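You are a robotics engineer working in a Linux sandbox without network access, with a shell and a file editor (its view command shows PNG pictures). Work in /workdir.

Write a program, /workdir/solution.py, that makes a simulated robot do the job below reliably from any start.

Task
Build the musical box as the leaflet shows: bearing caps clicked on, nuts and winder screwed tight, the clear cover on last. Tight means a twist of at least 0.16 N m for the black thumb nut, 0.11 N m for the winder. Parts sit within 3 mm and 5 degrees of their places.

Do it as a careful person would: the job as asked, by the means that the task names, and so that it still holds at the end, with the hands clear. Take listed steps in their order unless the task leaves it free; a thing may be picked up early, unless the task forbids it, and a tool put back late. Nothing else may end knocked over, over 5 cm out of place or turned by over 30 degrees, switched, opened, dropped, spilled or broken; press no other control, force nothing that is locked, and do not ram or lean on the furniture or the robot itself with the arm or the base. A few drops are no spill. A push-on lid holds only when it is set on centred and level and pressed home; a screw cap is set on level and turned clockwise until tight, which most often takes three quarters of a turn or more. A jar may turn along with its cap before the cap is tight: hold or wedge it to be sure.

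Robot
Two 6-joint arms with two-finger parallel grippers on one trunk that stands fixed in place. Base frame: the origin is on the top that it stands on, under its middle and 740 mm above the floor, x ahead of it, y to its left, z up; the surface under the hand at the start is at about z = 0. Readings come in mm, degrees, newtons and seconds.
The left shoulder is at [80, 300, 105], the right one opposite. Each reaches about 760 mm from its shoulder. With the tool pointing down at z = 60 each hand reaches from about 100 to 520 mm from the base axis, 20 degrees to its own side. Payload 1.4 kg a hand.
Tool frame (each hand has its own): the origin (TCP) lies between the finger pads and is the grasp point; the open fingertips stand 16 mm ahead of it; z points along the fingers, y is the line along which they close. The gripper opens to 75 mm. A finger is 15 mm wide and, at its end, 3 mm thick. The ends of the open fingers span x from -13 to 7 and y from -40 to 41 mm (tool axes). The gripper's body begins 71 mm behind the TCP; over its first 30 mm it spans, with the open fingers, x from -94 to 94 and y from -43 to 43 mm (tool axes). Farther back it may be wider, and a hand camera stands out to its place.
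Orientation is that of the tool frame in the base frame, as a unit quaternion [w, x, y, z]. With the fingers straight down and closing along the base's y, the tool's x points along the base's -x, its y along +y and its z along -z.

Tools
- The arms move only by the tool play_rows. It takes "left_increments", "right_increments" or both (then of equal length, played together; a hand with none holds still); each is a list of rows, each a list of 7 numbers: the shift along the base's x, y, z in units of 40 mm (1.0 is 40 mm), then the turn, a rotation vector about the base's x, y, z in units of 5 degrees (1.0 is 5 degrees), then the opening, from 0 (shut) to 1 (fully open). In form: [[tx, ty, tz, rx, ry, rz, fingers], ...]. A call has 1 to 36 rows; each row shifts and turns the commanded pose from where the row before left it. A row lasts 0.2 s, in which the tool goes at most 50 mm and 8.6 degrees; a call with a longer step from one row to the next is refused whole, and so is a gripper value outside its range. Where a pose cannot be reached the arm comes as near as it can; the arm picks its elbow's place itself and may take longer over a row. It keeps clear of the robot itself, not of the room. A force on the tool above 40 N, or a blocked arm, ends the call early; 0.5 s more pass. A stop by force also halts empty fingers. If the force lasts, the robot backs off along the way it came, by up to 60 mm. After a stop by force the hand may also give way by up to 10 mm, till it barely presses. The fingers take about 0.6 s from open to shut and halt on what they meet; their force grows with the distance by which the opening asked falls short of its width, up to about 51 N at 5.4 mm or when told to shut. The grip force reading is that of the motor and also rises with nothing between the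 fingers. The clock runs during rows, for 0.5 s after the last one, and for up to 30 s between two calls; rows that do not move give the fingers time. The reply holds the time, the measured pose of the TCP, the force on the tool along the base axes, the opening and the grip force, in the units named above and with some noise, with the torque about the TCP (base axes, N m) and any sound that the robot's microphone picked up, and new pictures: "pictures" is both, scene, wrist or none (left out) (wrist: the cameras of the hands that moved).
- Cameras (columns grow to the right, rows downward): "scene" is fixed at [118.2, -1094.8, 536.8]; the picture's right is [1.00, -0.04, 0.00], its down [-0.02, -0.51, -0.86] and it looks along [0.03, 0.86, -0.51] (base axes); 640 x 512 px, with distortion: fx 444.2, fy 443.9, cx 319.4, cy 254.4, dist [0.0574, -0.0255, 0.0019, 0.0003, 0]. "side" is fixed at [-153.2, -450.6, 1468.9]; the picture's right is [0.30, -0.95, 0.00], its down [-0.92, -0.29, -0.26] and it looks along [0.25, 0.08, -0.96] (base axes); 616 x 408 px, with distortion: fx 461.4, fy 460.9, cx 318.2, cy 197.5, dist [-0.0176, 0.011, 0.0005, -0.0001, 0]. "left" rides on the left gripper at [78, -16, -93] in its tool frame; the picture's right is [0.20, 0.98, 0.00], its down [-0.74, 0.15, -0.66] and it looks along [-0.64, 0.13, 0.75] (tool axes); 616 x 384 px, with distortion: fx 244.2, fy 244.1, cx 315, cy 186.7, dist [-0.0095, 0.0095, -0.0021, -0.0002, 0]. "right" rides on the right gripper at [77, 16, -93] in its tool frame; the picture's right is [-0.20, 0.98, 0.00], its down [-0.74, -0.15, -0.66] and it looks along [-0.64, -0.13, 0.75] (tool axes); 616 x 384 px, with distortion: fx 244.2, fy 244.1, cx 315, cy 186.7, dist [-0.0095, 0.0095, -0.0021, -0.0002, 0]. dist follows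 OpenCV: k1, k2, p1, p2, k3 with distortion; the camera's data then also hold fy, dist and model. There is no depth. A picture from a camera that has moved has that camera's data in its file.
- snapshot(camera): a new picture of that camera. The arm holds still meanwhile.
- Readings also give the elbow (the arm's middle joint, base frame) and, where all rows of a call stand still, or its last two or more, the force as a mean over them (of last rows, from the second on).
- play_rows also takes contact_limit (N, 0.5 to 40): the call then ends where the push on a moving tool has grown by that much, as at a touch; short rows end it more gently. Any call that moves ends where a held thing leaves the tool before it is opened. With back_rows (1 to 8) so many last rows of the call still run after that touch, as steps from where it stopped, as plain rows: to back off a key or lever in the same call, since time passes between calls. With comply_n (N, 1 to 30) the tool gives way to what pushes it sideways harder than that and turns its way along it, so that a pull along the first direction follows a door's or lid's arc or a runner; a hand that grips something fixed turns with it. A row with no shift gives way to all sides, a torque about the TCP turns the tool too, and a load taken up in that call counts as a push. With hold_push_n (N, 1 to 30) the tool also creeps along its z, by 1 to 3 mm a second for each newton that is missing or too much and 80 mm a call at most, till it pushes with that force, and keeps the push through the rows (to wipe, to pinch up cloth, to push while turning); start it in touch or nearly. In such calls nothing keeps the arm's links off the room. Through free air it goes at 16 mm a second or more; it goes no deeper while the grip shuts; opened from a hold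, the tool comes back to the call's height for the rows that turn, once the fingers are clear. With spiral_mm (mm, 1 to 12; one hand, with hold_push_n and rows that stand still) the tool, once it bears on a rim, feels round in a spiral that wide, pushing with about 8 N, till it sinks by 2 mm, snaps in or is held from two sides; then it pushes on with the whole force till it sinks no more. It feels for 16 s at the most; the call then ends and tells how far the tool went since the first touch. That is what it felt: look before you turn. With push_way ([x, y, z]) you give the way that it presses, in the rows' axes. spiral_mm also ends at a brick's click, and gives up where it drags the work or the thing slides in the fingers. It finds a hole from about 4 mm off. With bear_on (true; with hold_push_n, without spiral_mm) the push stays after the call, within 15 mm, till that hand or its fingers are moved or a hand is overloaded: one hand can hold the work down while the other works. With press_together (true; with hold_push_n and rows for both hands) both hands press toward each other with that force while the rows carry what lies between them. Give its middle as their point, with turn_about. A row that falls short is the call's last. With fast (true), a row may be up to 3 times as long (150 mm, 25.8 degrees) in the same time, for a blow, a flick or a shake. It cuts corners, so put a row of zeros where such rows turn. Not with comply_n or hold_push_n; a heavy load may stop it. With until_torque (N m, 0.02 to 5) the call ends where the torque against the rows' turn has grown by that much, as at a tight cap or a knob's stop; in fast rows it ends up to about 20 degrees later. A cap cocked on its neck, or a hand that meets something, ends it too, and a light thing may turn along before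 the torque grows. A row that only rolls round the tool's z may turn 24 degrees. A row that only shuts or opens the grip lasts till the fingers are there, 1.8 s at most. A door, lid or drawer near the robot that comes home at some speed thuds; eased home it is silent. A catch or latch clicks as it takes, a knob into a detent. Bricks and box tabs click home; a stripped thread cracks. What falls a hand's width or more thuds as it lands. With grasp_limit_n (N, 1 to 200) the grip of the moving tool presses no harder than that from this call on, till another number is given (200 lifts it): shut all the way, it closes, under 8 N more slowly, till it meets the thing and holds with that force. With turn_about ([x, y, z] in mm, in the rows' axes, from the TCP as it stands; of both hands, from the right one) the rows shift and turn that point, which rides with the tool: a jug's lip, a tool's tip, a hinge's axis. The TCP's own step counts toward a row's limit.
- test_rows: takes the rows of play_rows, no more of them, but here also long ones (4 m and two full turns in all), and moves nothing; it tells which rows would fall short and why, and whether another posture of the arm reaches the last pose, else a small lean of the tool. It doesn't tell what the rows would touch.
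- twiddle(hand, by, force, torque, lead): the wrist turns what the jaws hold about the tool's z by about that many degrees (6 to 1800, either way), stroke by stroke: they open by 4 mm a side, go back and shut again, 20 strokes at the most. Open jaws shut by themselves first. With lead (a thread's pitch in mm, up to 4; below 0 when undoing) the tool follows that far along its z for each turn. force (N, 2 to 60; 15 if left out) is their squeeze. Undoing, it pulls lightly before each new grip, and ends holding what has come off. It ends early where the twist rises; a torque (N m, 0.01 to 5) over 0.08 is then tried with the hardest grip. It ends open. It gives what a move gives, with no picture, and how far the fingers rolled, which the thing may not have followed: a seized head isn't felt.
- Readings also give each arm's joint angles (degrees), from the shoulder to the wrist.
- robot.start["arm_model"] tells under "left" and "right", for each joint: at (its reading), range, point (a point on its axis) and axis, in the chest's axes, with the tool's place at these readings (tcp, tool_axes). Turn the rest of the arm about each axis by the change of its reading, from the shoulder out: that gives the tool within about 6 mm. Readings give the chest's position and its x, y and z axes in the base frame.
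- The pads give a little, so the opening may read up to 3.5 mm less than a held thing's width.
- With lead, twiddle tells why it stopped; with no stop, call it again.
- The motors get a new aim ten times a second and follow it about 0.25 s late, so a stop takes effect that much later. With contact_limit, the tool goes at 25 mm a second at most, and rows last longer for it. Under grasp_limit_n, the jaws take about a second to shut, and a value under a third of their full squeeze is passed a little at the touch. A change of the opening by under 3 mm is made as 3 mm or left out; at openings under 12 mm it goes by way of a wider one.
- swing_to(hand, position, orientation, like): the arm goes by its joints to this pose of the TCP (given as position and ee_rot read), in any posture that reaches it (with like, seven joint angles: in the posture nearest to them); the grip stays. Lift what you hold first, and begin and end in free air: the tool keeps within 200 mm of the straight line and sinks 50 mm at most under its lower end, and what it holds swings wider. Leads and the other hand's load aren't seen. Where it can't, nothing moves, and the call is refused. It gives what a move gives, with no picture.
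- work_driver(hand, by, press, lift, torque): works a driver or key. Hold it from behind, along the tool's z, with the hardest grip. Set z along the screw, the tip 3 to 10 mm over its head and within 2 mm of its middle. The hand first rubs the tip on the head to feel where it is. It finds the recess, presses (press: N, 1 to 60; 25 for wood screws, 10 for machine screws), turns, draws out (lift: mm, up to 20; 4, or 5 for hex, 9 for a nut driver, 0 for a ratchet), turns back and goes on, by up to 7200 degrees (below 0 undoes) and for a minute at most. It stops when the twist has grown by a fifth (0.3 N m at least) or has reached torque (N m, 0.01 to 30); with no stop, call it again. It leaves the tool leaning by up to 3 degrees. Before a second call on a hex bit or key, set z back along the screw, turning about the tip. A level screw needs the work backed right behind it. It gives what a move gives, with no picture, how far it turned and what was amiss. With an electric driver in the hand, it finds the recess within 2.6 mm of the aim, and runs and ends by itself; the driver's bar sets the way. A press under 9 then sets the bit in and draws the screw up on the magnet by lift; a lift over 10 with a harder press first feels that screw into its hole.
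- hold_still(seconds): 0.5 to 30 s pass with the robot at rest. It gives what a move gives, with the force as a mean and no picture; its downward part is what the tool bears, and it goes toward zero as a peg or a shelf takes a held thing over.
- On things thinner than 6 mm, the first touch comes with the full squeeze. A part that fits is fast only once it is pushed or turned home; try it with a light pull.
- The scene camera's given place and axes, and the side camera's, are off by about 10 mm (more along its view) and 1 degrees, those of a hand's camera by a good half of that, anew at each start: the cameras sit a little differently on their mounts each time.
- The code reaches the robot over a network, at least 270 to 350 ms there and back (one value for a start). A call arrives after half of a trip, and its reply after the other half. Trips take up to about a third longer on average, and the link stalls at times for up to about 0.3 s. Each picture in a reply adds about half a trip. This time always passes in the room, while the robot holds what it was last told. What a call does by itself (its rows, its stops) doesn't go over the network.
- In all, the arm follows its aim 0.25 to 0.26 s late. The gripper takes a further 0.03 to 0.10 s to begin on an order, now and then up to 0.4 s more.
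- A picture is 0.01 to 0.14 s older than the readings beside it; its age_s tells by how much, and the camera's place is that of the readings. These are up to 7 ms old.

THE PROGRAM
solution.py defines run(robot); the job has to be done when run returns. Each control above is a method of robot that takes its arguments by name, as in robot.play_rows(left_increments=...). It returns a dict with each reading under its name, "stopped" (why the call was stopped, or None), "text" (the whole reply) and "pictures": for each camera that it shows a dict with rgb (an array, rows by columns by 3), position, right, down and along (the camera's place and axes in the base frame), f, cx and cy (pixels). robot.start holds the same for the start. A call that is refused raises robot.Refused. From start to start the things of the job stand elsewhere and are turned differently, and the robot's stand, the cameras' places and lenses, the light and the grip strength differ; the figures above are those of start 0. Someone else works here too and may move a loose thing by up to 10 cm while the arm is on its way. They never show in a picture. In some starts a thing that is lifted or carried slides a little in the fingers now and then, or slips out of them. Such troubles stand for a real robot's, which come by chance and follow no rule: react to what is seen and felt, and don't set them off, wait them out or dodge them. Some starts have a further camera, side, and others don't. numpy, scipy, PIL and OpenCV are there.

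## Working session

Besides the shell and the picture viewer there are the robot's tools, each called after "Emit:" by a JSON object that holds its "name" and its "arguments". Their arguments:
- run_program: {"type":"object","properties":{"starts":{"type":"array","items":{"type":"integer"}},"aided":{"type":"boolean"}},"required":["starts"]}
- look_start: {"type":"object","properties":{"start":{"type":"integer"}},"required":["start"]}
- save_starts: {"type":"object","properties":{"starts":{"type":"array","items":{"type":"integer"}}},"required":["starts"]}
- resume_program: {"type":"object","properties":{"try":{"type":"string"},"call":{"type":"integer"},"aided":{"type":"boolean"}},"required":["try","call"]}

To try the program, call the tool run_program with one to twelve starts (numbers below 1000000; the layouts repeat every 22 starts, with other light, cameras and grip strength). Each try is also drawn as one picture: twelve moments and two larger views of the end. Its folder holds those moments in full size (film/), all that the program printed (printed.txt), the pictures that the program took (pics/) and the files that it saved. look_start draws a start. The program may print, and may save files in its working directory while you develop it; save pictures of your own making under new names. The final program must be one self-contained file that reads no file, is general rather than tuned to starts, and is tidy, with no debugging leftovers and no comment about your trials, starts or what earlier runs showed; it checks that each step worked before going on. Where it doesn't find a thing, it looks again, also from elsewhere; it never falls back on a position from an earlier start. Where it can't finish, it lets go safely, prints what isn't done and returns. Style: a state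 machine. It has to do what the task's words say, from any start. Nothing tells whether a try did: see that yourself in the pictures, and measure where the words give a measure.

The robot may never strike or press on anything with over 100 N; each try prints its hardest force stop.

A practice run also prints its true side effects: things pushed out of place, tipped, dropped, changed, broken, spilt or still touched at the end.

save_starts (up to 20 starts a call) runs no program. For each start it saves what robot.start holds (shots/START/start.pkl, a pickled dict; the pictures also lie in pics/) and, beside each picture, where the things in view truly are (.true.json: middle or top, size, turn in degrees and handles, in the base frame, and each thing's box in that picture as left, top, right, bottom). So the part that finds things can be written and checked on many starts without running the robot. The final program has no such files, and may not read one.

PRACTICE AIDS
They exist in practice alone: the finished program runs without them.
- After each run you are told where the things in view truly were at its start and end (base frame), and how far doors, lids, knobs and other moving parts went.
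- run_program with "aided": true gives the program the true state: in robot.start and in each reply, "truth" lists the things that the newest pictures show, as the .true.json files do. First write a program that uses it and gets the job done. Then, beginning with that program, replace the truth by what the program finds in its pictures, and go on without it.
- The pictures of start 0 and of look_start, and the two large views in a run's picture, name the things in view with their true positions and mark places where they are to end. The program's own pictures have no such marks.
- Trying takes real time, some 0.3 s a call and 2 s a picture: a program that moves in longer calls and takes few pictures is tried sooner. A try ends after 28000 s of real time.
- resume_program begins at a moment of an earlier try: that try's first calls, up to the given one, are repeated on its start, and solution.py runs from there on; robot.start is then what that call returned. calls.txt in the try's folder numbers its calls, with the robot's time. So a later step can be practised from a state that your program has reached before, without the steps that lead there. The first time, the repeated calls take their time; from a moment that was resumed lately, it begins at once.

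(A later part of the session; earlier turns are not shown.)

```bash
cd /workdir; cat src/a_*.py src/b_*.py
```

```text
import enum
import itertools
import math
import re

import cv2
import numpy as np
from scipy.spatial import ConvexHull
from scipy.spatial.transform import Rotation

# ---------------------------------------------------------------- geometry (mm, degrees)

X, Y, Z = np.eye(3)
DOWN = np.diag([-1.0, 1.0, -1.0])


def spin(vector):
    return Rotation.from_rotvec(np.asarray(vector, float), degrees=True).as_matrix()


def spin_of(R):
    return Rotation.from_matrix(R).as_rotvec(degrees=True)


def about(axis, angle):
    c, s = math.cos(math.radians(angle)), math.sin(math.radians(angle))
    i, j = (axis + 1) % 3, (axis + 2) % 3
    R = np.eye(3)
    R[i, i], R[i, j], R[j, i], R[j, j] = c, -s, s, c
    return R


def pose(R=None, p=(0, 0, 0)):
    T = np.eye(4)
    T[:3, 3] = p
    if R is not None:
        T[:3, :3] = R
    return T


def shift(x=0.0, y=0.0, z=0.0):
    return pose(None, (x, y, z))


def flat(x, y, z, yaw):
    return pose(about(2, yaw), (x, y, z))


def raised(T, height):
    return shift(z=height) @ T


def turn(axis, angle):
    return pose(about(axis, angle))


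def inv(T):
    return pose(T[:3, :3].T, -T[:3, :3].T @ T[:3, 3])


def apply(T, points):
    return np.asarray(points, float) @ T[:3, :3].T + T[:3, 3]


def lowest(T, points):
    points = apply(T, points)
    return points[np.argmin(points[:, 2])]


def twist(six):
    return pose(spin(six[3:]), six[:3])


def twist_of(T):
    return np.r_[T[:3, 3], spin_of(T[:3, :3])]


def adjoint(T):
    """Carries a small twist from the frame T into the frame that T is given in."""
    A = np.zeros((6, 6))
    A[:3, :3] = A[3:, 3:] = T[:3, :3]
    A[:3, 3:] = np.cross(T[:3, 3], T[:3, :3].T).T * math.pi / 180
    return A


def bearing(v):
    return math.degrees(math.atan2(v[1], v[0]))


def wrap(angle):
    return (angle + 180) % 360 - 180


def angle_between(a, b):
    return math.degrees(math.atan2(np.linalg.norm(np.cross(a, b)), np.dot(a, b)))


def apart(a, b):
    """How many mm and how many degrees two poses are apart."""
    return float(np.linalg.norm(b[:3, 3] - a[:3, 3])), float(np.linalg.norm(spin_of(b[:3, :3] @ a[:3, :3].T)))


def facing(yaw, pitch=0.0):
    """Tool axes: camera behind when looking along yaw, fingers leaning forward by pitch."""
    return about(2, yaw) @ about(1, -pitch) @ DOWN


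# ---------------------------------------------------------------- kinematics

JOINT_RANGE = np.array([[-148, 173], [-88, 118], [2, 175], [-88, 88], [2, 178], [-118, 118]], float)
COLUMN = np.array([60.0, -300.0, 105.0])
SHOULDER, UPPER_ARM, FOREARM, WRIST, HAND = 20.0, 264.0, (-60.0, 0.0, 245.0), 74.0, (-44.0, 0.0, -166.0)


def mirrored(T, side):
    """The left arm (side -1) is the mirror image of the right one (side 1)."""
    m = np.array([1.0, side, 1.0, 1.0])
    return T * np.outer(m, m)


def links(q, side):
    """The frames behind the six joints, and the tool's."""
    steps = [pose(about(2, q[0]), COLUMN), pose(about(1, q[1]), (SHOULDER, 0, 0)), pose(about(1, q[2]), (0, 0, UPPER_ARM)),
             pose(about(1, q[3] - 180), FOREARM), pose(about(0, 90 - q[4]), (0, 0, -WRIST)), pose(about(2, -q[5])),
             pose(DOWN, HAND)]
    frames, T = [], np.eye(4)
    for step in steps:
        T = T @ step
        frames.append(mirrored(T, side))
    return frames


def joints_for(T, side):
    """The joint angles that put the tool at T (one pose or an array of them); NaN where it is out of reach."""
    T = mirrored(T, side)
    x, y, z = np.moveaxis(T[..., :3, :] @ (HAND[0], 0, HAND[2], 1) - COLUMN, -1, 0)
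    q0 = np.arctan2(y, x)
    cos, sin = np.cos(q0)[..., None], np.sin(q0)[..., None]
    out, across = cos * T[..., 0, :] + sin * T[..., 1, :], cos * T[..., 1, :] - sin * T[..., 0, :]
    swing, roll = np.arcsin(np.clip(across[..., 2], -1, 1)), np.arctan2(across[..., 0], across[..., 1])
    pitch = np.arctan2(out[..., 2], -T[..., 2, 2])
    r, h = np.hypot(x, y) - SHOULDER - WRIST * np.sin(pitch), z + WRIST * np.cos(pitch)
    forearm = math.hypot(FOREARM[0], FOREARM[2])
    c = (r * r + h * h - UPPER_ARM ** 2 - forearm ** 2) / (2 * UPPER_ARM * forearm)
    bend = np.where(np.abs(c) < 1, np.arccos(np.clip(c, -1, 1)), np.nan)
    q1 = math.pi / 2 - np.arctan2(h, r) - np.arctan2(forearm * np.sin(bend), UPPER_ARM + forearm * c)
    q2 = bend + math.atan2(-FOREARM[0], FOREARM[2])
    return wrap(np.degrees(np.stack([q0, q1, q2, math.pi - q1 - q2 - pitch, math.pi / 2 - swing, roll], -1)))


def leeway(q):
    """Degrees that the joints have left to their nearest limit."""
    return np.nan_to_num(np.minimum(q - JOINT_RANGE[:, 0], JOINT_RANGE[:, 1] - q).min(-1), nan=-99.0)


# ---------------------------------------------------------------- solid models

def box(x0, x1, y0, y1, z0, z1):
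    return np.array([[x, y, z] for x in (x0, x1) for y in (y0, y1) for z in (z0, z1)], float)


def slab(half_x, half_y, z0, z1):
    return box(-half_x, half_x, -half_y, half_y, z0, z1)


def lathe(profile, x=0.0, y=0.0):
    """Corners of a convex body turned about z; profile holds (radius, z) pairs."""
    a = np.arange(24) * math.pi / 12
    return np.vstack([np.c_[x + 1.004 * r * np.cos(a), y + 1.004 * r * np.sin(a), 0 * a + z] for r, z in profile])


def rod(radius, z0, z1, x=0.0, y=0.0):
    return lathe([(radius, z0), (radius, z1)], x, y)


def prism(outline, y0, y1):
    """Corners of an outline in the x-z plane, drawn out along y."""
    return np.array([[x, y, z] for x, z in outline for y in (y0, y1)], float)


class Shape:
    """A union of convex solids, each with a colour, and points strewn along its edges.

    holes are (x, y, z, radius) of round openings in faces that look up; glass is one more solid, which doesn't show."""

    def __init__(self, solids, holes=(), step=1.5, glass=None):
        self.solids = [np.asarray(corners, float) for _, corners in solids]
        self.colours = [colour for colour, _ in solids]
        planes, self.first, edges = [], [], []
        for k, v in enumerate(self.solids + ([] if glass is None else [glass])):
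            hull = ConvexHull(v)
            eq = hull.equations
            self.first.append(len(planes))
            planes += list(eq[np.unique(np.round(eq, 4) + 0.0, axis=0, return_index=True)[1]])
            for i, (corners, neighbours) in enumerate(zip(hull.simplices, hull.neighbors)):
                for c, j in enumerate(neighbours):
                    cos = eq[i, :3] @ eq[j, :3]
                    if j > i and cos < 0.99999 and v is not glass:
                        edges.append((v[corners[c - 1]], v[corners[c - 2]], eq[i, :3], eq[j, :3], cos < 0.93, k))
        for k, (x, y, z, radius) in enumerate(holes):
            v = lathe([(radius, z)], x, y)[::2]
            edges += [(v[i - 1], v[i], Z, Z, True, len(solids) + k) for i in range(len(v))]
        rows = []
        for a, b, n1, n2, crease, k in edges:
            length = np.linalg.norm(b - a)
            count = max(1, round(length / max(step, length / 30)))
            weight = min(1.0, length / count / step)
            rows += [np.r_[a + (b - a) * (i + 0.5) / count, (b - a) / length, n1, n2, crease, weight, k] for i in range(count)]
        rows = np.array(rows)
        self.points, self.tangents, self.normals = rows[:, 0:3], rows[:, 3:6], (rows[:, 6:9], rows[:, 9:12])
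        self.crease, self.weights, self.owner = rows[:, 12] > 0, rows[:, 13], rows[:, 14].astype(int)
        self.colours = np.array(self.colours + [""] * len(holes))
        self.planes = np.array(planes, np.float32)
        self.corners = np.vstack(self.solids)
        self.bounds = np.array([self.corners.min(0), self.corners.max(0)])
        self.centre = self.bounds.mean(0)
        self.radius = float(np.linalg.norm(self.corners - self.centre, axis=1).max())
        probes = np.vstack([self.corners, self.points])
        self.probes = probes[np.unique(np.round(probes / 2.5), axis=0, return_index=True)[1]]

    def distances(self, points):
        """A lower bound of each point's distance from each solid, negative inside it."""
        return np.maximum.reduceat(np.float32(points) @ self.planes[:, :3].T + self.planes[:, 3], self.first, axis=1)

    def distance(self, points):
        return self.distances(points).min(1)

    def hides(self, points, eye, slack):
        """Which of the points the shape, shrunk by slack, hides from the eye."""
        at_point = np.float32(points) @ self.planes[:, :3].T + (self.planes[:, 3] + np.float32(slack))
        change = at_point - (self.planes[:, :3] @ np.float32(eye) + self.planes[:, 3] + np.float32(slack))
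        change[np.abs(change) < 1e-6] = 1e-6
        t = at_point / change
        enter = np.maximum.reduceat(np.where(change > 0, t, 0), self.first, axis=1)
        leave = np.minimum.reduceat(np.where(change > 0, 1, t), self.first, axis=1)
        return (np.maximum(enter, 0) < np.minimum(leave, 1))[:, :len(self.solids)].any(1)

    def edges_from(self, eye):
        """The edge points that face the eye, and which of them lie on a solid's outline."""
        front = [((eye - self.points) * n).sum(1) > 0 for n in self.normals]
        outline = front[0] != front[1]
        index = np.nonzero(outline | (front[0] & self.crease))[0]
        return index, outline[index]
```

```bash
cd /workdir; cat src/c_*.py
```

```text
# ---------------------------------------------------------------- the gripper

FINGER = {"a": (7.2, -0.5, 13.6), "b": (7.3, 2.5, 14.7), "c": (-4.4, 0.1, 14.9), "d": (-17.2, 0.1, 0.8), "e": (-47.6, 2.2, -32.8),
          "f": (6.7, 3.3, -55.0), "g": (7.3, 7.15, -12.4), "h": (7.1, 22.85, -49.8)}
FINGER_END = np.array([FINGER[k] for k in "abcdg"] + [(-4.4, 2.4, 14.9), (-17.2, 2.6, 0.8), (7.1, 0.6, -12.4), (-28, 0.9, -11.5),
                                                      (5.5, 0, 16.7), (5.5, 2.5, 16.7), (-3, 0, 16.7), (-3, 2.4, 16.7)])
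FINGER_ROOT = np.array([FINGER[k] for k in "efgh"] + [(7.1, 0.6, -12.4), (-28, 0.9, -11.5), (-28, 3, -11.5), (-50, 14, -50),
                                                      (8, 25, -62), (8, 3, -62), (-70, 3, -62), (-70, 18, -62)])
FINGER_SHAPES = {s: Shape([("", FINGER_END * (1, s, 1)), ("", FINGER_ROOT * (1, s, 1))], step=5) for s in (1, -1)}
PALM = Shape([("", np.vstack([box(-94, -60, -45, 45, -100, -47), box(-60, 17, -48, 48, -100, -61)]))], step=8)
CAMERA = Shape([("", prism([(17, -75), (17, -133), (76, -133), (101, -100), (93, -80)], -40, 40))], step=8)
PAD, FULL_GAP, FINGER_ROOM = np.array([1.0, 0.0, 10.0]), 75.0, 7.0


def fingertips(gap):
    return np.vstack([FINGER_END * (1, s, 1) + (0, s * gap / 2, 0) for s in (1, -1)])


def gripper_blockers(gap):
    """The parts of the gripper that hide things from its camera, placed in the tool's frame."""
    return [(FINGER_SHAPES[s], shift(y=s * gap / 2)) for s in (1, -1)] + [(PALM, np.eye(4))]


class FingerLines:
    """The fingers' outlines as their camera sees them when they are wide open."""

    def __init__(self, gap):
        rows = []
        for s in (1, -1):
            for line in ("ab", "ac", "cd", "de", "bg", "gh"):
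                a, b = (np.array(FINGER[k]) * (1, s, 1) + (0, s * gap / 2, 0) for k in line)
                length = np.linalg.norm(b - a)
                outward = (1, 0, 1) if line == "ab" else (0, s if line[0] in "bg" else -s, 0)
                count = max(3, int(length / 1.2))
                rows += [np.r_[a + (b - a) * (i + 0.8) / (count + 0.6), (b - a) / length, outward] for i in range(count)]
        rows = np.array(rows)
        self.points, self.tangents, self.normals = rows[:, :3], rows[:, 3:6], (rows[:, 6:], rows[:, 6:])
        self.weights, self.owner, self.colours = np.ones(len(rows)), np.zeros(len(rows), int), np.array([""])
        self.centre, self.radius = np.zeros(3), -10.0

    def edges_from(self, eye):
        return np.arange(len(self.points)), np.ones(len(self.points), bool)


# ---------------------------------------------------------------- the kit

def pin(radius, z0, z1, place, point):
    return "", lathe([(radius, z0), (radius, z1 - 1.5 * point), (radius - point, z1)], *place)


def axle(radius, x0, x1):
    return rod(radius, x0, x1)[:, [2, 0, 1]]


PLATE_TOP, BLOCK_TOP, STUD_TOP, ARBOR_TOP, POST_TOP, SLOT = 33.9, 52.3, 73.0, 65.1, 64.0, 55.3
STUDS, POSTS = [(-36.25, 27.12), (-36.25, -37.27)], [(22.2, 61.93), (22.2, -68.09)]
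ARBOR, BRAKE_PIN, WHEEL_PIN = (-24.25, 90.5), (-22.16, -92.75), (21.26, -92.8)

BASE = Shape([("walnut", slab(75, 130, 2.4, 21.6)),
              ("brass", np.vstack([slab(61.5, 117, 21.6, 29.5), slab(58.5, 114, 21.6, PLATE_TOP)])),
              ("", box(-48.4, -22.3, -55.2, 45.1, PLATE_TOP, BLOCK_TOP)),
              *[pin(2.5, BLOCK_TOP, STUD_TOP, stud, 1.2) for stud in STUDS], pin(3, PLATE_TOP, ARBOR_TOP, ARBOR, 1.2),
              ("", rod(5.1, PLATE_TOP, 35.9, *BRAKE_PIN)), pin(1.5, 35.9, 63.4, BRAKE_PIN, 0.8), pin(1.5, PLATE_TOP, 55.2, WHEEL_PIN, 0.8),
              *[("", box(x - 8.6, x + 8.6, y - 4, y + 4, PLATE_TOP, SLOT)) for x, y in POSTS],
              *[("", prism([(x + s * u, z) for u, z in ((3.5, SLOT), (8.6, SLOT), (8.6, POST_TOP), (6.85, POST_TOP), (3.5, 60.4))], y - 4, y + 4))
                for x, y in POSTS for s in (1, -1)]])
CYLINDER = Shape([("brass", axle(13.9, -53.9, 49.4)), ("black", axle(17.1, 52.6, 58.7)), ("", axle(4.2, -60, -53.9)),
                  ("steel", axle(2.55, -69.8, -60)), ("steel", axle(2.55, 49.4, 69.8))])
CAP = Shape([("steel", slab(13.5, 5, 12.1, 17.7)), ("steel", box(9.4, 13.5, -5, 5, 0, 12.1)), ("steel", box(-13.5, -9.4, -5, 5, 0, 12.1)),
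             ("steel", rod(2.85, 17.7, 21.2))], step=1)
COMB = Shape([("steel", box(-26.8, -3.4, -50, 50, 0, 6)), ("steel", box(-3.4, 27.5, -49.4, 49.4, 4.4, 5.9))],
             [(-15, y, 6, 3.0) for y in (32.1, -32.1)])
BAR = Shape([("copper", slab(8.7, 46, 0, 4))], [(0, y, 4, 3.15) for y in (32.1, -32.1)])
NUT = Shape([("black", rod(6, 0, 4.2)), ("black", rod(11.7, 4.2, 12.8))], [(0, 0, 12.8, 2.6)], step=1)
BARREL = Shape([("", rod(20.7, 0, 3)), ("blue", rod(18.25, 3, 20.7))], [(0, 0, 20.7, 3.35)])
WING = [(0, 15), (7.8, 15), (15.3, 18.9), (15.8, 25.1), (13, 28.8), (9, 28.7), (0, 25.9)]
WINDER = Shape([("steel", rod(5.8, 0, 15))] + [("steel", prism([(s * x, z) for x, z in WING], -1.5, 1.5)) for s in (1, -1)], step=1)
BRAKE = Shape([("brass", rod(7.5, 0, 2.7)), ("brass", rod(4.5, 2.7, 24)), ("red", slab(15.8, 1.15, 11.3, 23.8))], [(0, 0, 24, 1.6)], step=1)
WHEEL = Shape([("white", rod(16.3, 0, 3.2)), ("white", rod(5.8, 3.2, 18))], [(0, 0, 18, 2.0)], step=1)
COVER = Shape([*[("wire", box(61.7 * s, 65.3 * s, -120, 120, z, z + 2)) for s in (1, -1) for z in (0, 77.5)],
               *[("wire", box(-65.3, 65.3, 116.4 * s, 120 * s, z, z + 2)) for s in (1, -1) for z in (0, 77.5)],
               *[("wire", box(62 * s, 65.3 * s, 116.7 * t, 120 * t, 0, 79.5)) for s in (1, -1) for t in (1, -1)],
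               ("", rod(7.5, 79.5, 88.6)), ("white", rod(11.3, 88.6, 99))], step=3, glass=slab(65, 120, 0, 79.5))
COMB_REST = Shape([("pine", slab(50.3, 45, 0, 3)), *[("pine", box(-50.3, 50.3, 14 * s, 22 * s, 3, 14)) for s in (1, -1)]], step=3)
CYLINDER_REST = Shape([("pine", slab(50.5, 22.6, 0, 3)),
                       *[("pine", box(35.7 * s, 45 * s, 12.6 * t, 20.5 * t, 3, 12.5)) for s in (1, -1) for t in (1, -1)]], step=3)
LEAFLET, LEAFLET_WALL = (Shape([("steel", prism([(0, 0), (4, 0), (160, 263), (156, 265)], -half, half))], step=8,
                               glass=prism([(0, 0), (193, 0), (156, 265)], -half, half)) for half in (210, 520))


def pinch(yaw, pitch, floor, x=0.0, y=0.0):
    """The tool with its pads over (x, y) and the lowest corner of its fingers at the height floor."""
    R = facing(yaw, pitch)
    return pose(R, (x - R[0] @ PAD, y - R[1] @ PAD, floor - (FINGER_END @ R[2]).min()))


class Grip:
    """A way to hold a part: the tool in the part's frame; fitting tells if the part may be set in its place like this.

    width is what the fingers close on, span what they have to pass on their way down."""

    def __init__(self, tool, width, cost=0.0, fitting=True, span=None):
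        self.tool, self.width, self.cost, self.fitting, self.span = tool, width, cost, fitting, span or width

    @property
    def opening(self):
        return min(FULL_GAP, self.span + 2 * FINGER_ROOM)


class Kind:
    """A kind of part. twins are the turns that leave it looking the same, rests the ways in which it may be put on the table,
    each with the leans about its x at which it may be let go; presses are poses in which the fingertips bear on it."""

    def __init__(self, shape, twins, rests, grips, presses=()):
        self.shape, self.twins, self.rests, self.grips, self.presses = shape, np.array(twins), rests, grips, presses
        for grip in grips:
            near = apply(inv(grip.tool), shape.probes)
            near = near[(np.abs(near[:, 0]) < 12) & (near[:, 2] < 28)]
            grip.span = max(grip.width, 2 * np.abs(near[:, 1]).max()) if shape is not COVER else grip.width


def upright_grips(width, floor, yaws, pitches, fitting, place=(0, 0), cost=0.0):
    return [Grip(pinch(yaw, pitch, floor, *place), width, cost + abs(pitch) / 15, abs(pitch) <= fitting) for yaw in yaws for pitch in pitches]


def lying_cap_grips():
    """Across the whole cap, or else along one of its legs."""
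    across = [Grip(inv(CAP_LYING) @ pinch(yaw, pitch, 1.5, 0, 1), 27, abs(pitch) / 20, False) for yaw, pitch in SIDEWAYS]
    return across + [Grip(inv(CAP_LYING) @ turn(2, yaw) @ pinch(0, pitch, 1.5, -12.5 if pitch > 0 else 12.5, 1.65 * side), 17.7, 8, False)
                     for yaw, side in ((0, 1), (180, -1)) for pitch in (0, 20, 30, 40, -15, -28)]


def lying_winder_grips():
    """By the socket, which is round, so that the hand may also lean sideways."""
    return [Grip(turn(2, lean) @ inv(WINDER_LYING) @ pinch(yaw, pitch, 1.5 + abs(lean) / 4, 0, 7), 11.6,
                 abs(pitch * yaw / 90 + 15) / 15 + abs(lean) / 2, False) for yaw, pitch in SIDEWAYS for lean in (0, 14, -14)]


ROUND, HALF = [turn(2, a) for a in range(0, 360, 15)], [turn(2, 0), turn(2, 180)]
STANDING, LEANS = [(np.eye(4), [0])], (0, 10, 20, 30, 40, -12, -25)
CAP_LYING = shift(z=5) @ turn(0, 90) @ shift(z=-10.5)
WINDER_LYING = shift(z=5.8) @ turn(0, 106) @ shift(z=-14.5)
SIDEWAYS = [(yaw, pitch) for yaw in (90, -90) for pitch in (0, 15, 28, 44, -15, -28)]
KINDS = {
    "cylinder": Kind(CYLINDER, [turn(0, a) for a in range(0, 360, 10)], [(shift(z=15.2) @ turn(1, -1.7), [0])],
                     upright_grips(28, -10, (0, 180), (0, 10, 20, -12), 20)),
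    "cap": Kind(CAP, HALF, [(np.eye(4), [0, -8, 8, -16, 16]), (CAP_LYING, [0])],
                upright_grips(27, 7, (90,), (0, 15), 15, (0, 2.5)) + upright_grips(27, 5, (90,), (28, -15), 0) + lying_cap_grips(),
                upright_grips(0, 17.7, (90,), (0, 10, 20), 0, (0, 3.5))),
    "comb": Kind(COMB, [np.eye(4)], STANDING, upright_grips(54.3, 0.4, (90, -90), (0, 8, -8, 18), 8, (0.35, 0)),
                 upright_grips(0, 6, (0, 20, -20, 180), (0, 10, 20), 0, (-17, 0))),
    "bar": Kind(BAR, HALF, STANDING, upright_grips(17.4, -1.8, (90,), (0, 8, -8, 18), 8)
                + upright_grips(17.4, 0.3, (90,), (0, 8, -8), 8, cost=1), upright_grips(0, 4, (0, 20, -20), (0, 10, 20), 0)),
    "nut": Kind(NUT, ROUND, STANDING, upright_grips(22.5, 3.5, (0,), LEANS, 12)),
    "barrel": Kind(BARREL, ROUND, STANDING, upright_grips(36, 7, (0,), LEANS, 12)),
    "winder": Kind(WINDER, HALF, STANDING, upright_grips(31.6, 13, (90,), (0, 15, -15), 15)),
    "brake": Kind(BRAKE, HALF, STANDING, upright_grips(9, 9, (0,), LEANS, 12)),
    "wheel": Kind(WHEEL, ROUND, STANDING, upright_grips(11.6, 5.5, (0,), LEANS, 12)),
    "cover": Kind(COVER, HALF, STANDING, upright_grips(22, 85, range(0, 180, 15), (0, 10, 20, 30), 30)),
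}
FALLEN_WINDER = Kind(WINDER, HALF, [(WINDER_LYING, [0])], lying_winder_grips())


class Thread:
    """How a part is screwed on: the pitch, the turn after which it feels the same to the fingers, and the twist to reach."""

    def __init__(self, pitch, period, torque):
        self.pitch, self.period, self.torque = pitch, period, torque


class Step:
    """A step of the leaflet. seat is the part's place on the base; from the height entry on, the base guides it;
    drop is how far above its seat the hand may have to leave it, over the height at which it is brought there."""

    def __init__(self, name, seat, entry, drop=0.0, over=None, clicks=False, thread=None):
        self.name, self.seat, self.entry, self.drop, self.clicks, self.thread = name, seat, entry, drop, clicks, thread
        self.over = over or entry + 15
        self.seats = [seat @ turn(2, yaw) for yaw in range(0, 180 if name == "winder" else 1, 10)]


STEPS = [Step("cylinder", flat(22.2, -2.7, 57.9, 90), 10, over=28),
         *[Step("cap", shift(*post, 51.9), 12.1, 3, clicks=True) for post in POSTS],
         Step("comb", shift(-21.5, -5.07, BLOCK_TOP), 20.7, 16),
         Step("bar", shift(-36.25, -5.07, 58.3), 14.7, 3),
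         *[Step("nut", shift(*stud, 62.3), 10.7, 5.7, thread=Thread(0.8, 45, 0.24)) for stud in STUDS],
         Step("barrel", shift(*ARBOR, PLATE_TOP), 31.2),
         Step("winder", shift(*ARBOR, 55), 10.1, 5, thread=Thread(1.0, 180, 0.17)),
         Step("brake", flat(*BRAKE_PIN, 35.9, 90), 27.5),
         Step("wheel", shift(*WHEEL_PIN, PLATE_TOP), 21.3),
         Step("cover", shift(z=21.6), 12.3, over=80)]
```

```bash
cd /workdir; cat src/d_*.py src/f_*.py
```

```text
# ---------------------------------------------------------------- pictures

COLOURS = ["table", "black", "steel", "white", "brass", "walnut", "blue", "red", "copper", "pine", "wire"]


def ramp(value, low, high):
    return np.clip((value - low) / (high - low), 0, 1)


def channel_of(colour):
    return 8 + COLOURS.index(colour)


class Picture:
    """One picture of a hand's camera, with its edge and colour maps."""

    def __init__(self, data, arm):
        self.arm, self.joints, self.gap, self.load = arm, arm.joints, arm.gap, arm.load
        self.rgb = np.asarray(data["rgb"])
        self.height, self.width = self.rgb.shape[:2]
        self.K = np.array([[data["f"], 0, data["cx"]], [0, data.get("fy", data["f"]), data["cy"]], [0, 0, 1]], float)
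        self.dist = np.array(data.get("dist", np.zeros(5)), float)
        smooth = cv2.GaussianBlur(np.float32(self.rgb / 255) ** 0.75 * 255, (0, 0), 0.7)
        gx, gy = cv2.Scharr(smooth, cv2.CV_32F, 1, 0), cv2.Scharr(smooth, cv2.CV_32F, 0, 1)
        self.slopes = [np.int16(np.rint(g)) for g in (gx, gy)]
        self.grain = 0.5 + 2.0 * float(np.percentile(np.linalg.norm(gx[::4, ::4] / 32, axis=2), 30))
        self.pyramid = [np.dstack([np.int8(np.rint(127 * maps)) for maps in (self.edge_maps(gx / 32, gy / 32), self.colour_maps())])]
        self.colour = self.pyramid[0][..., 8:]

    def colour_maps(self):
        """How much each pixel looks like each material; the green table sets the white balance."""
        log = np.log(cv2.GaussianBlur(np.float32(self.rgb), (0, 0), 0.8) + 8)
        red, blue = log[..., 0] - log[..., 1], log[..., 2] - log[..., 1]
        green = (red < -0.09) & (red > -0.4) & (blue < 0) & (blue > -0.3) & (log[..., 1] > 3.7)
        r0, b0, l0 = (float(np.median(v[green])) for v in (red, blue, log[..., 1])) if green.mean() > 0.02 else (-0.2, -0.11, 4.7)
        red, blue, light = red - r0, blue - b0, log[..., 1] - l0
        thing = np.maximum(ramp(red / -r0, 0.3, 0.65), ramp(np.abs(blue), 0.15, 0.25))
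        grey = thing * ramp(-red, -0.38, -0.3) * ramp(blue, -0.12, -0.02) * ramp(-blue, -0.35, -0.25)
        warm = ramp(red, 0.12, 0.22)
        maps = {"table": (1 - thing) * ramp(light, -1.3, -0.9),
                "black": grey * ramp(-light, 0.3, 0.55),
                "steel": grey * ramp(light, -0.75, -0.45),
                "white": grey * ramp(light, 0.2, 0.42),
                "brass": warm * ramp(-blue - 1.2 * (red - 0.2), 0.08, 0.22),
                "walnut": ramp(red, 0.32, 0.45) * ramp(blue + 0.7 * red, -0.05, 0.08),
                "blue": ramp(blue, 0.25, 0.4),
                "red": ramp(red + blue, 0.35, 0.6) * ramp(red, 0.65, 0.85),
                "copper": ramp(red, 0.5, 0.62) * ramp(-blue, 0.15, 0.3),
                "pine": warm * ramp(-blue, 0.03, 0.1) * ramp(blue, -0.6, -0.42) * ramp(-red, -0.58, -0.48)}
        broad = cv2.morphologyEx(cv2.blur(maps["brass"], (3, 3)), cv2.MORPH_OPEN, np.ones((15, 15), np.uint8))
        maps["wire"] = np.maximum(0, maps["brass"] - 1.5 * cv2.dilate(broad, np.ones((7, 7), np.uint8)))
        return np.stack([maps[name] for name in COLOURS], -1)

    def edge_maps(self, gx, gy):
        """Edges by their direction, in 8 channels."""
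        xx, yy, xy = (np.einsum("ijk,ijk->ij", a, b) for a, b in ((gx, gx), (gy, gy), (gx, gy)))
        total = xx + yy + 1e-6
        strength = total / (total + (3 * self.grain) ** 2)
        c, s = (xx - yy) / total, 2 * xy / total
        along = [np.maximum(0, c * math.cos(k * math.pi / 4) + s * math.sin(k * math.pi / 4)) for k in range(8)]
        edges = np.stack([strength * a * a * a for a in along], -1)
        return cv2.GaussianBlur(edges - cv2.blur(edges, (21, 21)), (0, 0), 0.8)

    def read(self, uv, channel, level=0):
        """The edge and colour maps at some pixels, blurred over 2 ** level pixels."""
        while len(self.pyramid) <= level:
            self.pyramid.append(np.float16(cv2.pyrDown(np.float32(self.pyramid[-1]))))
        maps, at = self.pyramid[level], np.rint(uv / 2 ** level).astype(int)
        return np.float32(maps[np.clip(at[..., 1], 0, len(maps) - 1), np.clip(at[..., 0], 0, maps.shape[1] - 1), channel]) / 127

    def silhouette(self, shape, T):
        """For each pixel, the number of the solid that shows there, counted from 1; the shape is at T in the camera's frame."""
        image = np.zeros((self.height, self.width), np.uint8)
        for k in np.argsort([-np.linalg.norm(apply(T, solid.mean(0))) for solid in shape.solids]):
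            points = apply(T, np.vstack([shape.solids[k], shape.points[shape.owner == k]]))
            if (points[:, 2] > 5).sum() > 2:
                cv2.fillConvexPoly(image, cv2.convexHull(np.int32(self.pixels(points[points[:, 2] > 5]) * 8)), int(k + 1), shift=3)
        return image

    def pixels(self, points):
        """Where points in the camera's frame show."""
        depth = np.maximum(points[..., 2], 1.0)
        x, y = np.clip(points[..., 0] / depth, -2, 2), np.clip(points[..., 1] / depth, -2, 2)
        k1, k2, p1, p2, k3 = self.dist
        r = x * x + y * y
        gain = 1 + r * (k1 + r * (k2 + r * k3))
        return np.stack([self.K[0, 0] * (x * gain + 2 * p1 * x * y + p2 * (r + 2 * x * x)) + self.K[0, 2],
                         self.K[1, 1] * (y * gain + p1 * (r + 2 * y * y) + 2 * p2 * x * y) + self.K[1, 2]], -1)

    def rays(self, uv):
        flat_rays = cv2.undistortPoints(np.asarray(uv, float).reshape(-1, 1, 2), self.K, self.dist).reshape(-1, 2)
        return np.c_[flat_rays, np.ones(len(flat_rays))]

    def inside(self, uv, border=4):
        return (uv.min(-1) > border) & (uv[..., 0] < self.width - 1 - border) & (uv[..., 1] < self.height - 1 - border)

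    def edges_near(self, uv, normals, reach):
        """Places (pixels along the normals) and strengths of the edges near some points."""
        t = np.arange(-reach - 2, reach + 2.01)
        at = np.float32(uv[:, None] + t[None, :, None] * normals[:, None])
        gx, gy = (cv2.remap(g, at[..., 0], at[..., 1], cv2.INTER_LINEAR) / 32 for g in self.slopes)
        nx, ny = normals[:, 0, None, None], normals[:, 1, None, None]
        g = np.linalg.norm(gx * nx + gy * ny, axis=2)
        across = np.linalg.norm(gy * nx - gx * ny, axis=2)[:, 1:-1]
        a, b, c = g[:, :-2], g[:, 1:-1], g[:, 2:]
        peak = (b > a) & (b >= c) & (b > self.grain) & (across < 0.7 * b + 0.5 * self.grain)
        place = t[1:-1] + 0.5 * (a - c) / np.minimum(a - 2 * b + c, -1e-6)
        strength = b * b / (b * b + (2.5 * self.grain) ** 2) * np.minimum(b / 8, 1) ** 0.5
        return np.where(peak, place, 0), np.where(peak, strength, 0)


class Outline:
    """The edge points of a shape that a picture shows, with the shape at T in the camera's frame.

    others are the (shape, pose in the camera's frame) pairs that may stand in the way."""

    def __init__(self, picture, shape, T, others, most=2000):
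        index, outer = shape.edges_from(inv(T)[:3, 3])
        whole = shape.weights[index].sum()
        skip = 1 + len(index) // most
        index, outer = index[::skip], outer[::skip]
        P = apply(T, shape.points[index])
        keep = (P[:, 2] > 15) & picture.inside(picture.pixels(P))
        for blocker, place, slack in [(shape, T, 0.2)] + [(s, p, -1.0) for s, p in others]:
            centre = apply(place, blocker.centre)
            along = P @ centre / (P * P).sum(1)
            near = keep & (np.linalg.norm(P * np.clip(along, 0, 1)[:, None] - centre, axis=1) < blocker.radius + 2)
            if near.any():
                back = inv(place)
                keep[near] = ~blocker.hides(apply(back, P[near]), back[:3, 3], slack)
        self.index, self.outer, P = index[keep], outer[keep], P[keep]
        self.points, self.colours = shape.points[self.index], shape.colours[shape.owner[self.index]]
        self.uv = picture.pixels(P)
        self.slope = np.stack([(picture.pixels(P + 0.01 * axis) - self.uv) / 0.01 for axis in T[:3, :3].T], -1)
        tangent = np.einsum("nij,nj->ni", self.slope, shape.tangents[self.index])
        scale = np.linalg.norm(tangent, axis=1) + 1e-9
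        self.normals = tangent[:, ::-1] * (-1, 1) / scale[:, None]
        outward = np.einsum("nij,nj->ni", self.slope, shape.normals[0][self.index] + shape.normals[1][self.index])
        self.normals *= np.where((outward * self.normals).sum(1) < 0, -1, 1)[:, None]
        self.weights = shape.weights[self.index] * np.minimum(1, scale / 1.5) * np.where(self.outer, 1, 0.6)
        self.share = skip * shape.weights[self.index].sum() / max(whole, 1e-9)

    def jacobian(self):
        """Pixels that each point moves along its normal for a twist of the shape."""
        g = np.einsum("ni,nij->nj", self.normals, self.slope)
        return np.c_[g, np.cross(self.points, g) * math.pi / 180]


def search(picture, shape, T, spread, others):
    """The twist within spread (a covariance) at which the shape's edges and colours fit best."""
    random = np.random.default_rng(0)
    best, cloud, stiffness = np.zeros(6), spread, np.linalg.inv(spread + 1e-4 * np.eye(6))
    for _ in range(9):
        seen = Outline(picture, shape, T @ twist(best), others, 400)
        if len(seen.index) < 8:
            break
        A = seen.jacobian()
        wobble = math.sqrt(np.mean(((A @ cloud) * A).sum(1)))
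        if wobble < 0.9:
            break
        level = int(np.clip(math.log2(wobble / 1.6), 0, 4))
        values, vectors = np.linalg.eigh(cloud)
        tries = best + random.standard_normal((500, 6)) * np.sqrt(np.maximum(values, 0)) @ vectors.T
        P = np.einsum("kij,nj->kni", T[:3, :3] @ spin(tries[:, 3:]), seen.points) + apply(T, tries[:, :3])[:, None]
        uv = picture.pixels(P)
        direction = np.rint(np.arctan2(seen.normals[:, 1], seen.normals[:, 0]) / (math.pi / 8)).astype(int) % 8
        channel = np.array([channel_of(c) if c else 0 for c in seen.colours])
        reach = seen.normals * max(2.0, 1.5 * 2 ** level)
        contrast = (picture.read(uv - reach, channel, level) - picture.read(uv + reach, channel, level)) * (seen.outer & (channel > 0))
        score = (picture.read(uv, direction, level) * 1.5 ** level + 0.6 * contrast) @ seen.weights / seen.weights.sum()
        score -= 0.003 * ((tries @ stiffness) * tries).sum(1)
        top = tries[np.argsort(-score)[:30]]
        rank = 1 / np.arange(2, 32)
        best = rank @ top / rank.sum()
        cloud = 0.8 * np.cov(top.T) + 0.15 * cloud
    return best


class Fit:
    """A shape's pose settled on a picture's edges, beginning at T @ twist(begin).

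    spread is the covariance about T that was known before."""

    def __init__(self, picture, shape, T, spread, others, begin=np.zeros(6)):
        stiffness = np.linalg.inv(spread + 1e-4 * np.eye(6))
        self.move, self.support, self.share, self.surprise = np.array(begin, float), 0.0, 0.0, 0.0
        self.information, self.pull = np.zeros((6, 6)), np.zeros(6)
        for reach, blur in ((4, 1.8), (3, 1.1), (2, 0.7)):
            self.T = T @ twist(self.move)
            seen = Outline(picture, shape, self.T, others)
            if len(seen.index) < 8:
                return
            A = np.c_[seen.jacobian(), seen.outer]
            places, strengths = picture.edges_near(seen.uv, seen.normals, reach)
            step = np.zeros(7)
            for _ in range(4):
                vote = strengths * np.exp(-0.5 * ((places - (A @ step)[:, None]) / blur) ** 2)
                votes = vote.sum(1)
                found = votes / (votes + 0.15)
                weighted = A.T * (seen.weights * found / (0.5 + blur * blur))
                H, g = weighted @ A, weighted @ ((vote * places).sum(1) / (votes + 1e-9))
                H[6, 6] += 1 / 0.25 ** 2
                prior = np.zeros((7, 7))
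                prior[:6, :6] = stiffness
                step = np.linalg.solve(H + prior, g - np.r_[stiffness @ self.move, 0])
            self.information = H[:6, :6] - np.outer(H[:6, 6], H[6, :6]) / H[6, 6]
            self.pull = g[:6] - H[:6, 6] * g[6] / H[6, 6] + self.information @ self.move
            self.move = self.move + step[:6]
        self.T, self.share = T @ twist(self.move), seen.share
        self.support = float(seen.weights @ found / seen.weights.sum())
        self.surprise = math.sqrt(self.move @ stiffness @ self.move)


def likeness(picture, shape, T, others, only=COLOURS):
    """How far the shape at T covers its own colours (or only some), how far these end at its outline,
    and how much table shows round it."""
    own = picture.silhouette(shape, T)
    hidden, away = np.zeros(own.shape, bool), np.linalg.norm(apply(T, shape.centre))
    for blocker, place in others:
        towards = apply(place, blocker.corners)
        if np.linalg.norm(towards, axis=1).min() < away + shape.radius and blocker is not BASE:
            cover = picture.silhouette(blocker, place) > 0
            hidden |= cover & ((own == 0) | blocker.hides(apply(inv(place) @ T, [shape.centre]), inv(place)[:3, 3], -3.0)[0]
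                               | (np.linalg.norm(towards.mean(0)) < away))
    near, far = (cv2.dilate(np.uint8(own > 0), np.ones((size, size), np.uint8)) > 0 for size in (3, 11))
    channels = np.array([0] + [COLOURS.index(c) if c in only else 0 for c in shape.colours])
    rows, columns = np.nonzero((channels[own] > 0) & ~hidden)
    ring = picture.colour[far & ~near & ~hidden] / 127
    if len(rows) < 10 or len(ring) < 10:
        return 0.0, 0.0, 0.0
    inside = picture.colour[rows, columns, channels[own[rows, columns]]].mean() / 127
    return float(inside), 1 - float(ring[:, np.unique(channels[channels > 0])].max(1).mean()), float(ring[:, 0].mean())


# ---------------------------------------------------------------- the arms

ROW_MM, ROW_DEGREES, MOST_ROWS = 45.0, 8.0, 36


class Setback(Exception):
    """Something did not go as planned."""


def rows_needed(a, b, mm=ROW_MM):
    distance, angle = apart(a, b)
    return max(distance / mm, angle / ROW_DEGREES)


def rows_along(way, opening):
    return [np.r_[(b[:3, 3] - a[:3, 3]) / 40, spin_of(b[:3, :3] @ a[:3, :3].T) / 5, opening / FULL_GAP].round(6).tolist()
            for a, b in zip(way, way[1:])]


def between(a, b, share):
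    return pose(spin(share * spin_of(b[:3, :3] @ a[:3, :3].T)) @ a[:3, :3], a[:3, 3] + share * (b[:3, 3] - a[:3, 3]))


class Arm:
    """One arm. Poses given to it are true ones; the belief turns them into readings.

    load is the body that it holds, grasp the grip with which it took that; clicks counts those heard during its moves."""

    def __init__(self, name, robot, belief):
        self.name, self.robot, self.belief = name, robot, belief
        self.side = 1 if name == "right" else -1
        self.slot, self.foot = belief.allot(belief.ARM_SPREAD), mirrored(shift(*COLUMN[:2]), self.side)
        self.load, self.grasp, self.opening, self.clicks, self.believed_at = None, None, FULL_GAP, 0, np.zeros(6)
        self.note(robot.start)
        camera = robot.start["pictures"][name]
        u, _, vt = np.linalg.svd(np.array([camera["right"], camera["down"], camera["along"]], float).T)
        self.mount = inv(self.reading) @ pose(u @ vt, camera["position"])

    def note(self, reply):
        w, x, y, z = reply[self.name + "_ee_rot"]
        self.reading = pose(Rotation.from_quat([x, y, z, w]).as_matrix(), reply[self.name + "_position"])
        self.joints = joints_for(self.reading, self.side)
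        if np.isnan(self.joints).any():
            self.joints = np.array(reply[self.name + "_joint angles"])[[0, 1, 3, 4, 5, 6]]
        self.gap, self.reply = reply[self.name + "_finger_gap"], reply
        self.belief.travel(self, self.joints)

    @property
    def tool(self):
        return self.belief.tool(self, self.joints)

    def holds(self, width):
        return max(2.0, width - 5.5) < self.gap < width + 4.5

    def reading_at(self, q):
        return links(q, self.side)[-1]

    def reading_for(self, T):
        q = self.belief.reading_for(self, T)
        if leeway(q) < 0.5:
            raise Setback("the arm does not reach there")
        return self.reading_at(q)

    def play(self, readings=(), rest=1, look=False, origin=None, then=None, **options):
        """Goes through the readings, a row each, stays for some rows, and then may set another opening.

        The rows count from the origin, or else from where the tool is. Returns why it was stopped, if it was."""
        way = [self.reading if origin is None else origin, *readings]
        rows = rows_along(way + way[-1:] * rest, self.opening) + ([] if then is None else rows_along(way[-1:] * 2, then))
        while rows:
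            count = math.ceil(len(rows) / math.ceil(len(rows) / MOST_ROWS))
            if look and count == len(rows):
                options["pictures"] = "wrist"
            try:
                self.note(self.robot.play_rows(**{self.name + "_increments": rows[:count]}, **options))
            except self.robot.Refused as refusal:
                raise Setback(f"a move was refused: {refusal}") from refusal
            rows = rows[count:]
            self.clicks += bool(re.search("heard:.*(snap|click)", self.reply["text"]))
            if self.load is not None and self.opening == 0 and self.gap < max(2.0, self.grasp.width - 8):
                raise Setback("it slipped out of the fingers")
            if self.reply["stopped"]:
                return self.reply["stopped"]
            if "out of reach" in self.reply["text"] and (rows or max(apart(self.reading, way[-1])) > 2.5):
                raise Setback("the arm fell short")
        self.opening = self.opening if then is None else then
        return None

    def readings_through(self, postures):
        """A reading for each row of a way that goes from posture to posture by the joints."""
        corners = [self.joints, *postures]
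        fine = np.vstack([np.linspace(a, b, 20, endpoint=False) for a, b in zip(corners, corners[1:])] + corners[-1:])
        poses = [self.reading_at(q) for q in fine]
        gone = np.cumsum([0] + [rows_needed(a, b) for a, b in zip(poses, poses[1:])])
        marks = np.linspace(0, gone[-1], math.ceil(gone[-1] + 1e-6) + 1)[1:]
        return [self.reading_at([np.interp(mark, gone, joint) for joint in fine.T]) for mark in marks]

    def follow(self, postures, **options):
        if self.play(self.readings_through(postures), **options):
            raise Setback("the arm was stopped on its way")

    def keeps_off_body(self, readings, last=MOST_ROWS):
        """Asks the robot whether the last so many rows of a way keep clear of its own body."""
        way = [self.reading, *readings[::-math.ceil(len(readings) / MOST_ROWS)][::-1]]
        try:
            answer = self.robot.test_rows(**{self.name + "_increments": rows_along(way, self.opening)})["text"]
        except self.robot.Refused:
            return True
        short = re.search(r"short: row ([\d, ]+).*robot's body", answer)
        return not short or int(short[1].split(",")[-1]) < len(way) - last

    def probe(self, T, step, **options):
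        """Goes straight towards T, so many mm a row. Returns why it was stopped, if it was."""
        end = self.reading_for(T)
        count = math.ceil(rows_needed(self.reading, end, step) + 1e-6)
        return self.play([between(self.reading, end, (i + 1) / count) for i in range(count)], **options)

    def glide(self, T, step=15.0, **options):
        if self.probe(T, step, **options):
            raise Setback("the arm was stopped on its way")

    def grip(self, opening, **options):
        self.opening = float(np.clip(opening, 0, FULL_GAP))
        self.play(**options)

    def picture(self):
        """The picture that came with the last reply, or else a new one."""
        if self.name not in (self.reply.get("pictures") or {}):
            self.play(look=True)
        return Picture(self.reply["pictures"][self.name], self)
```

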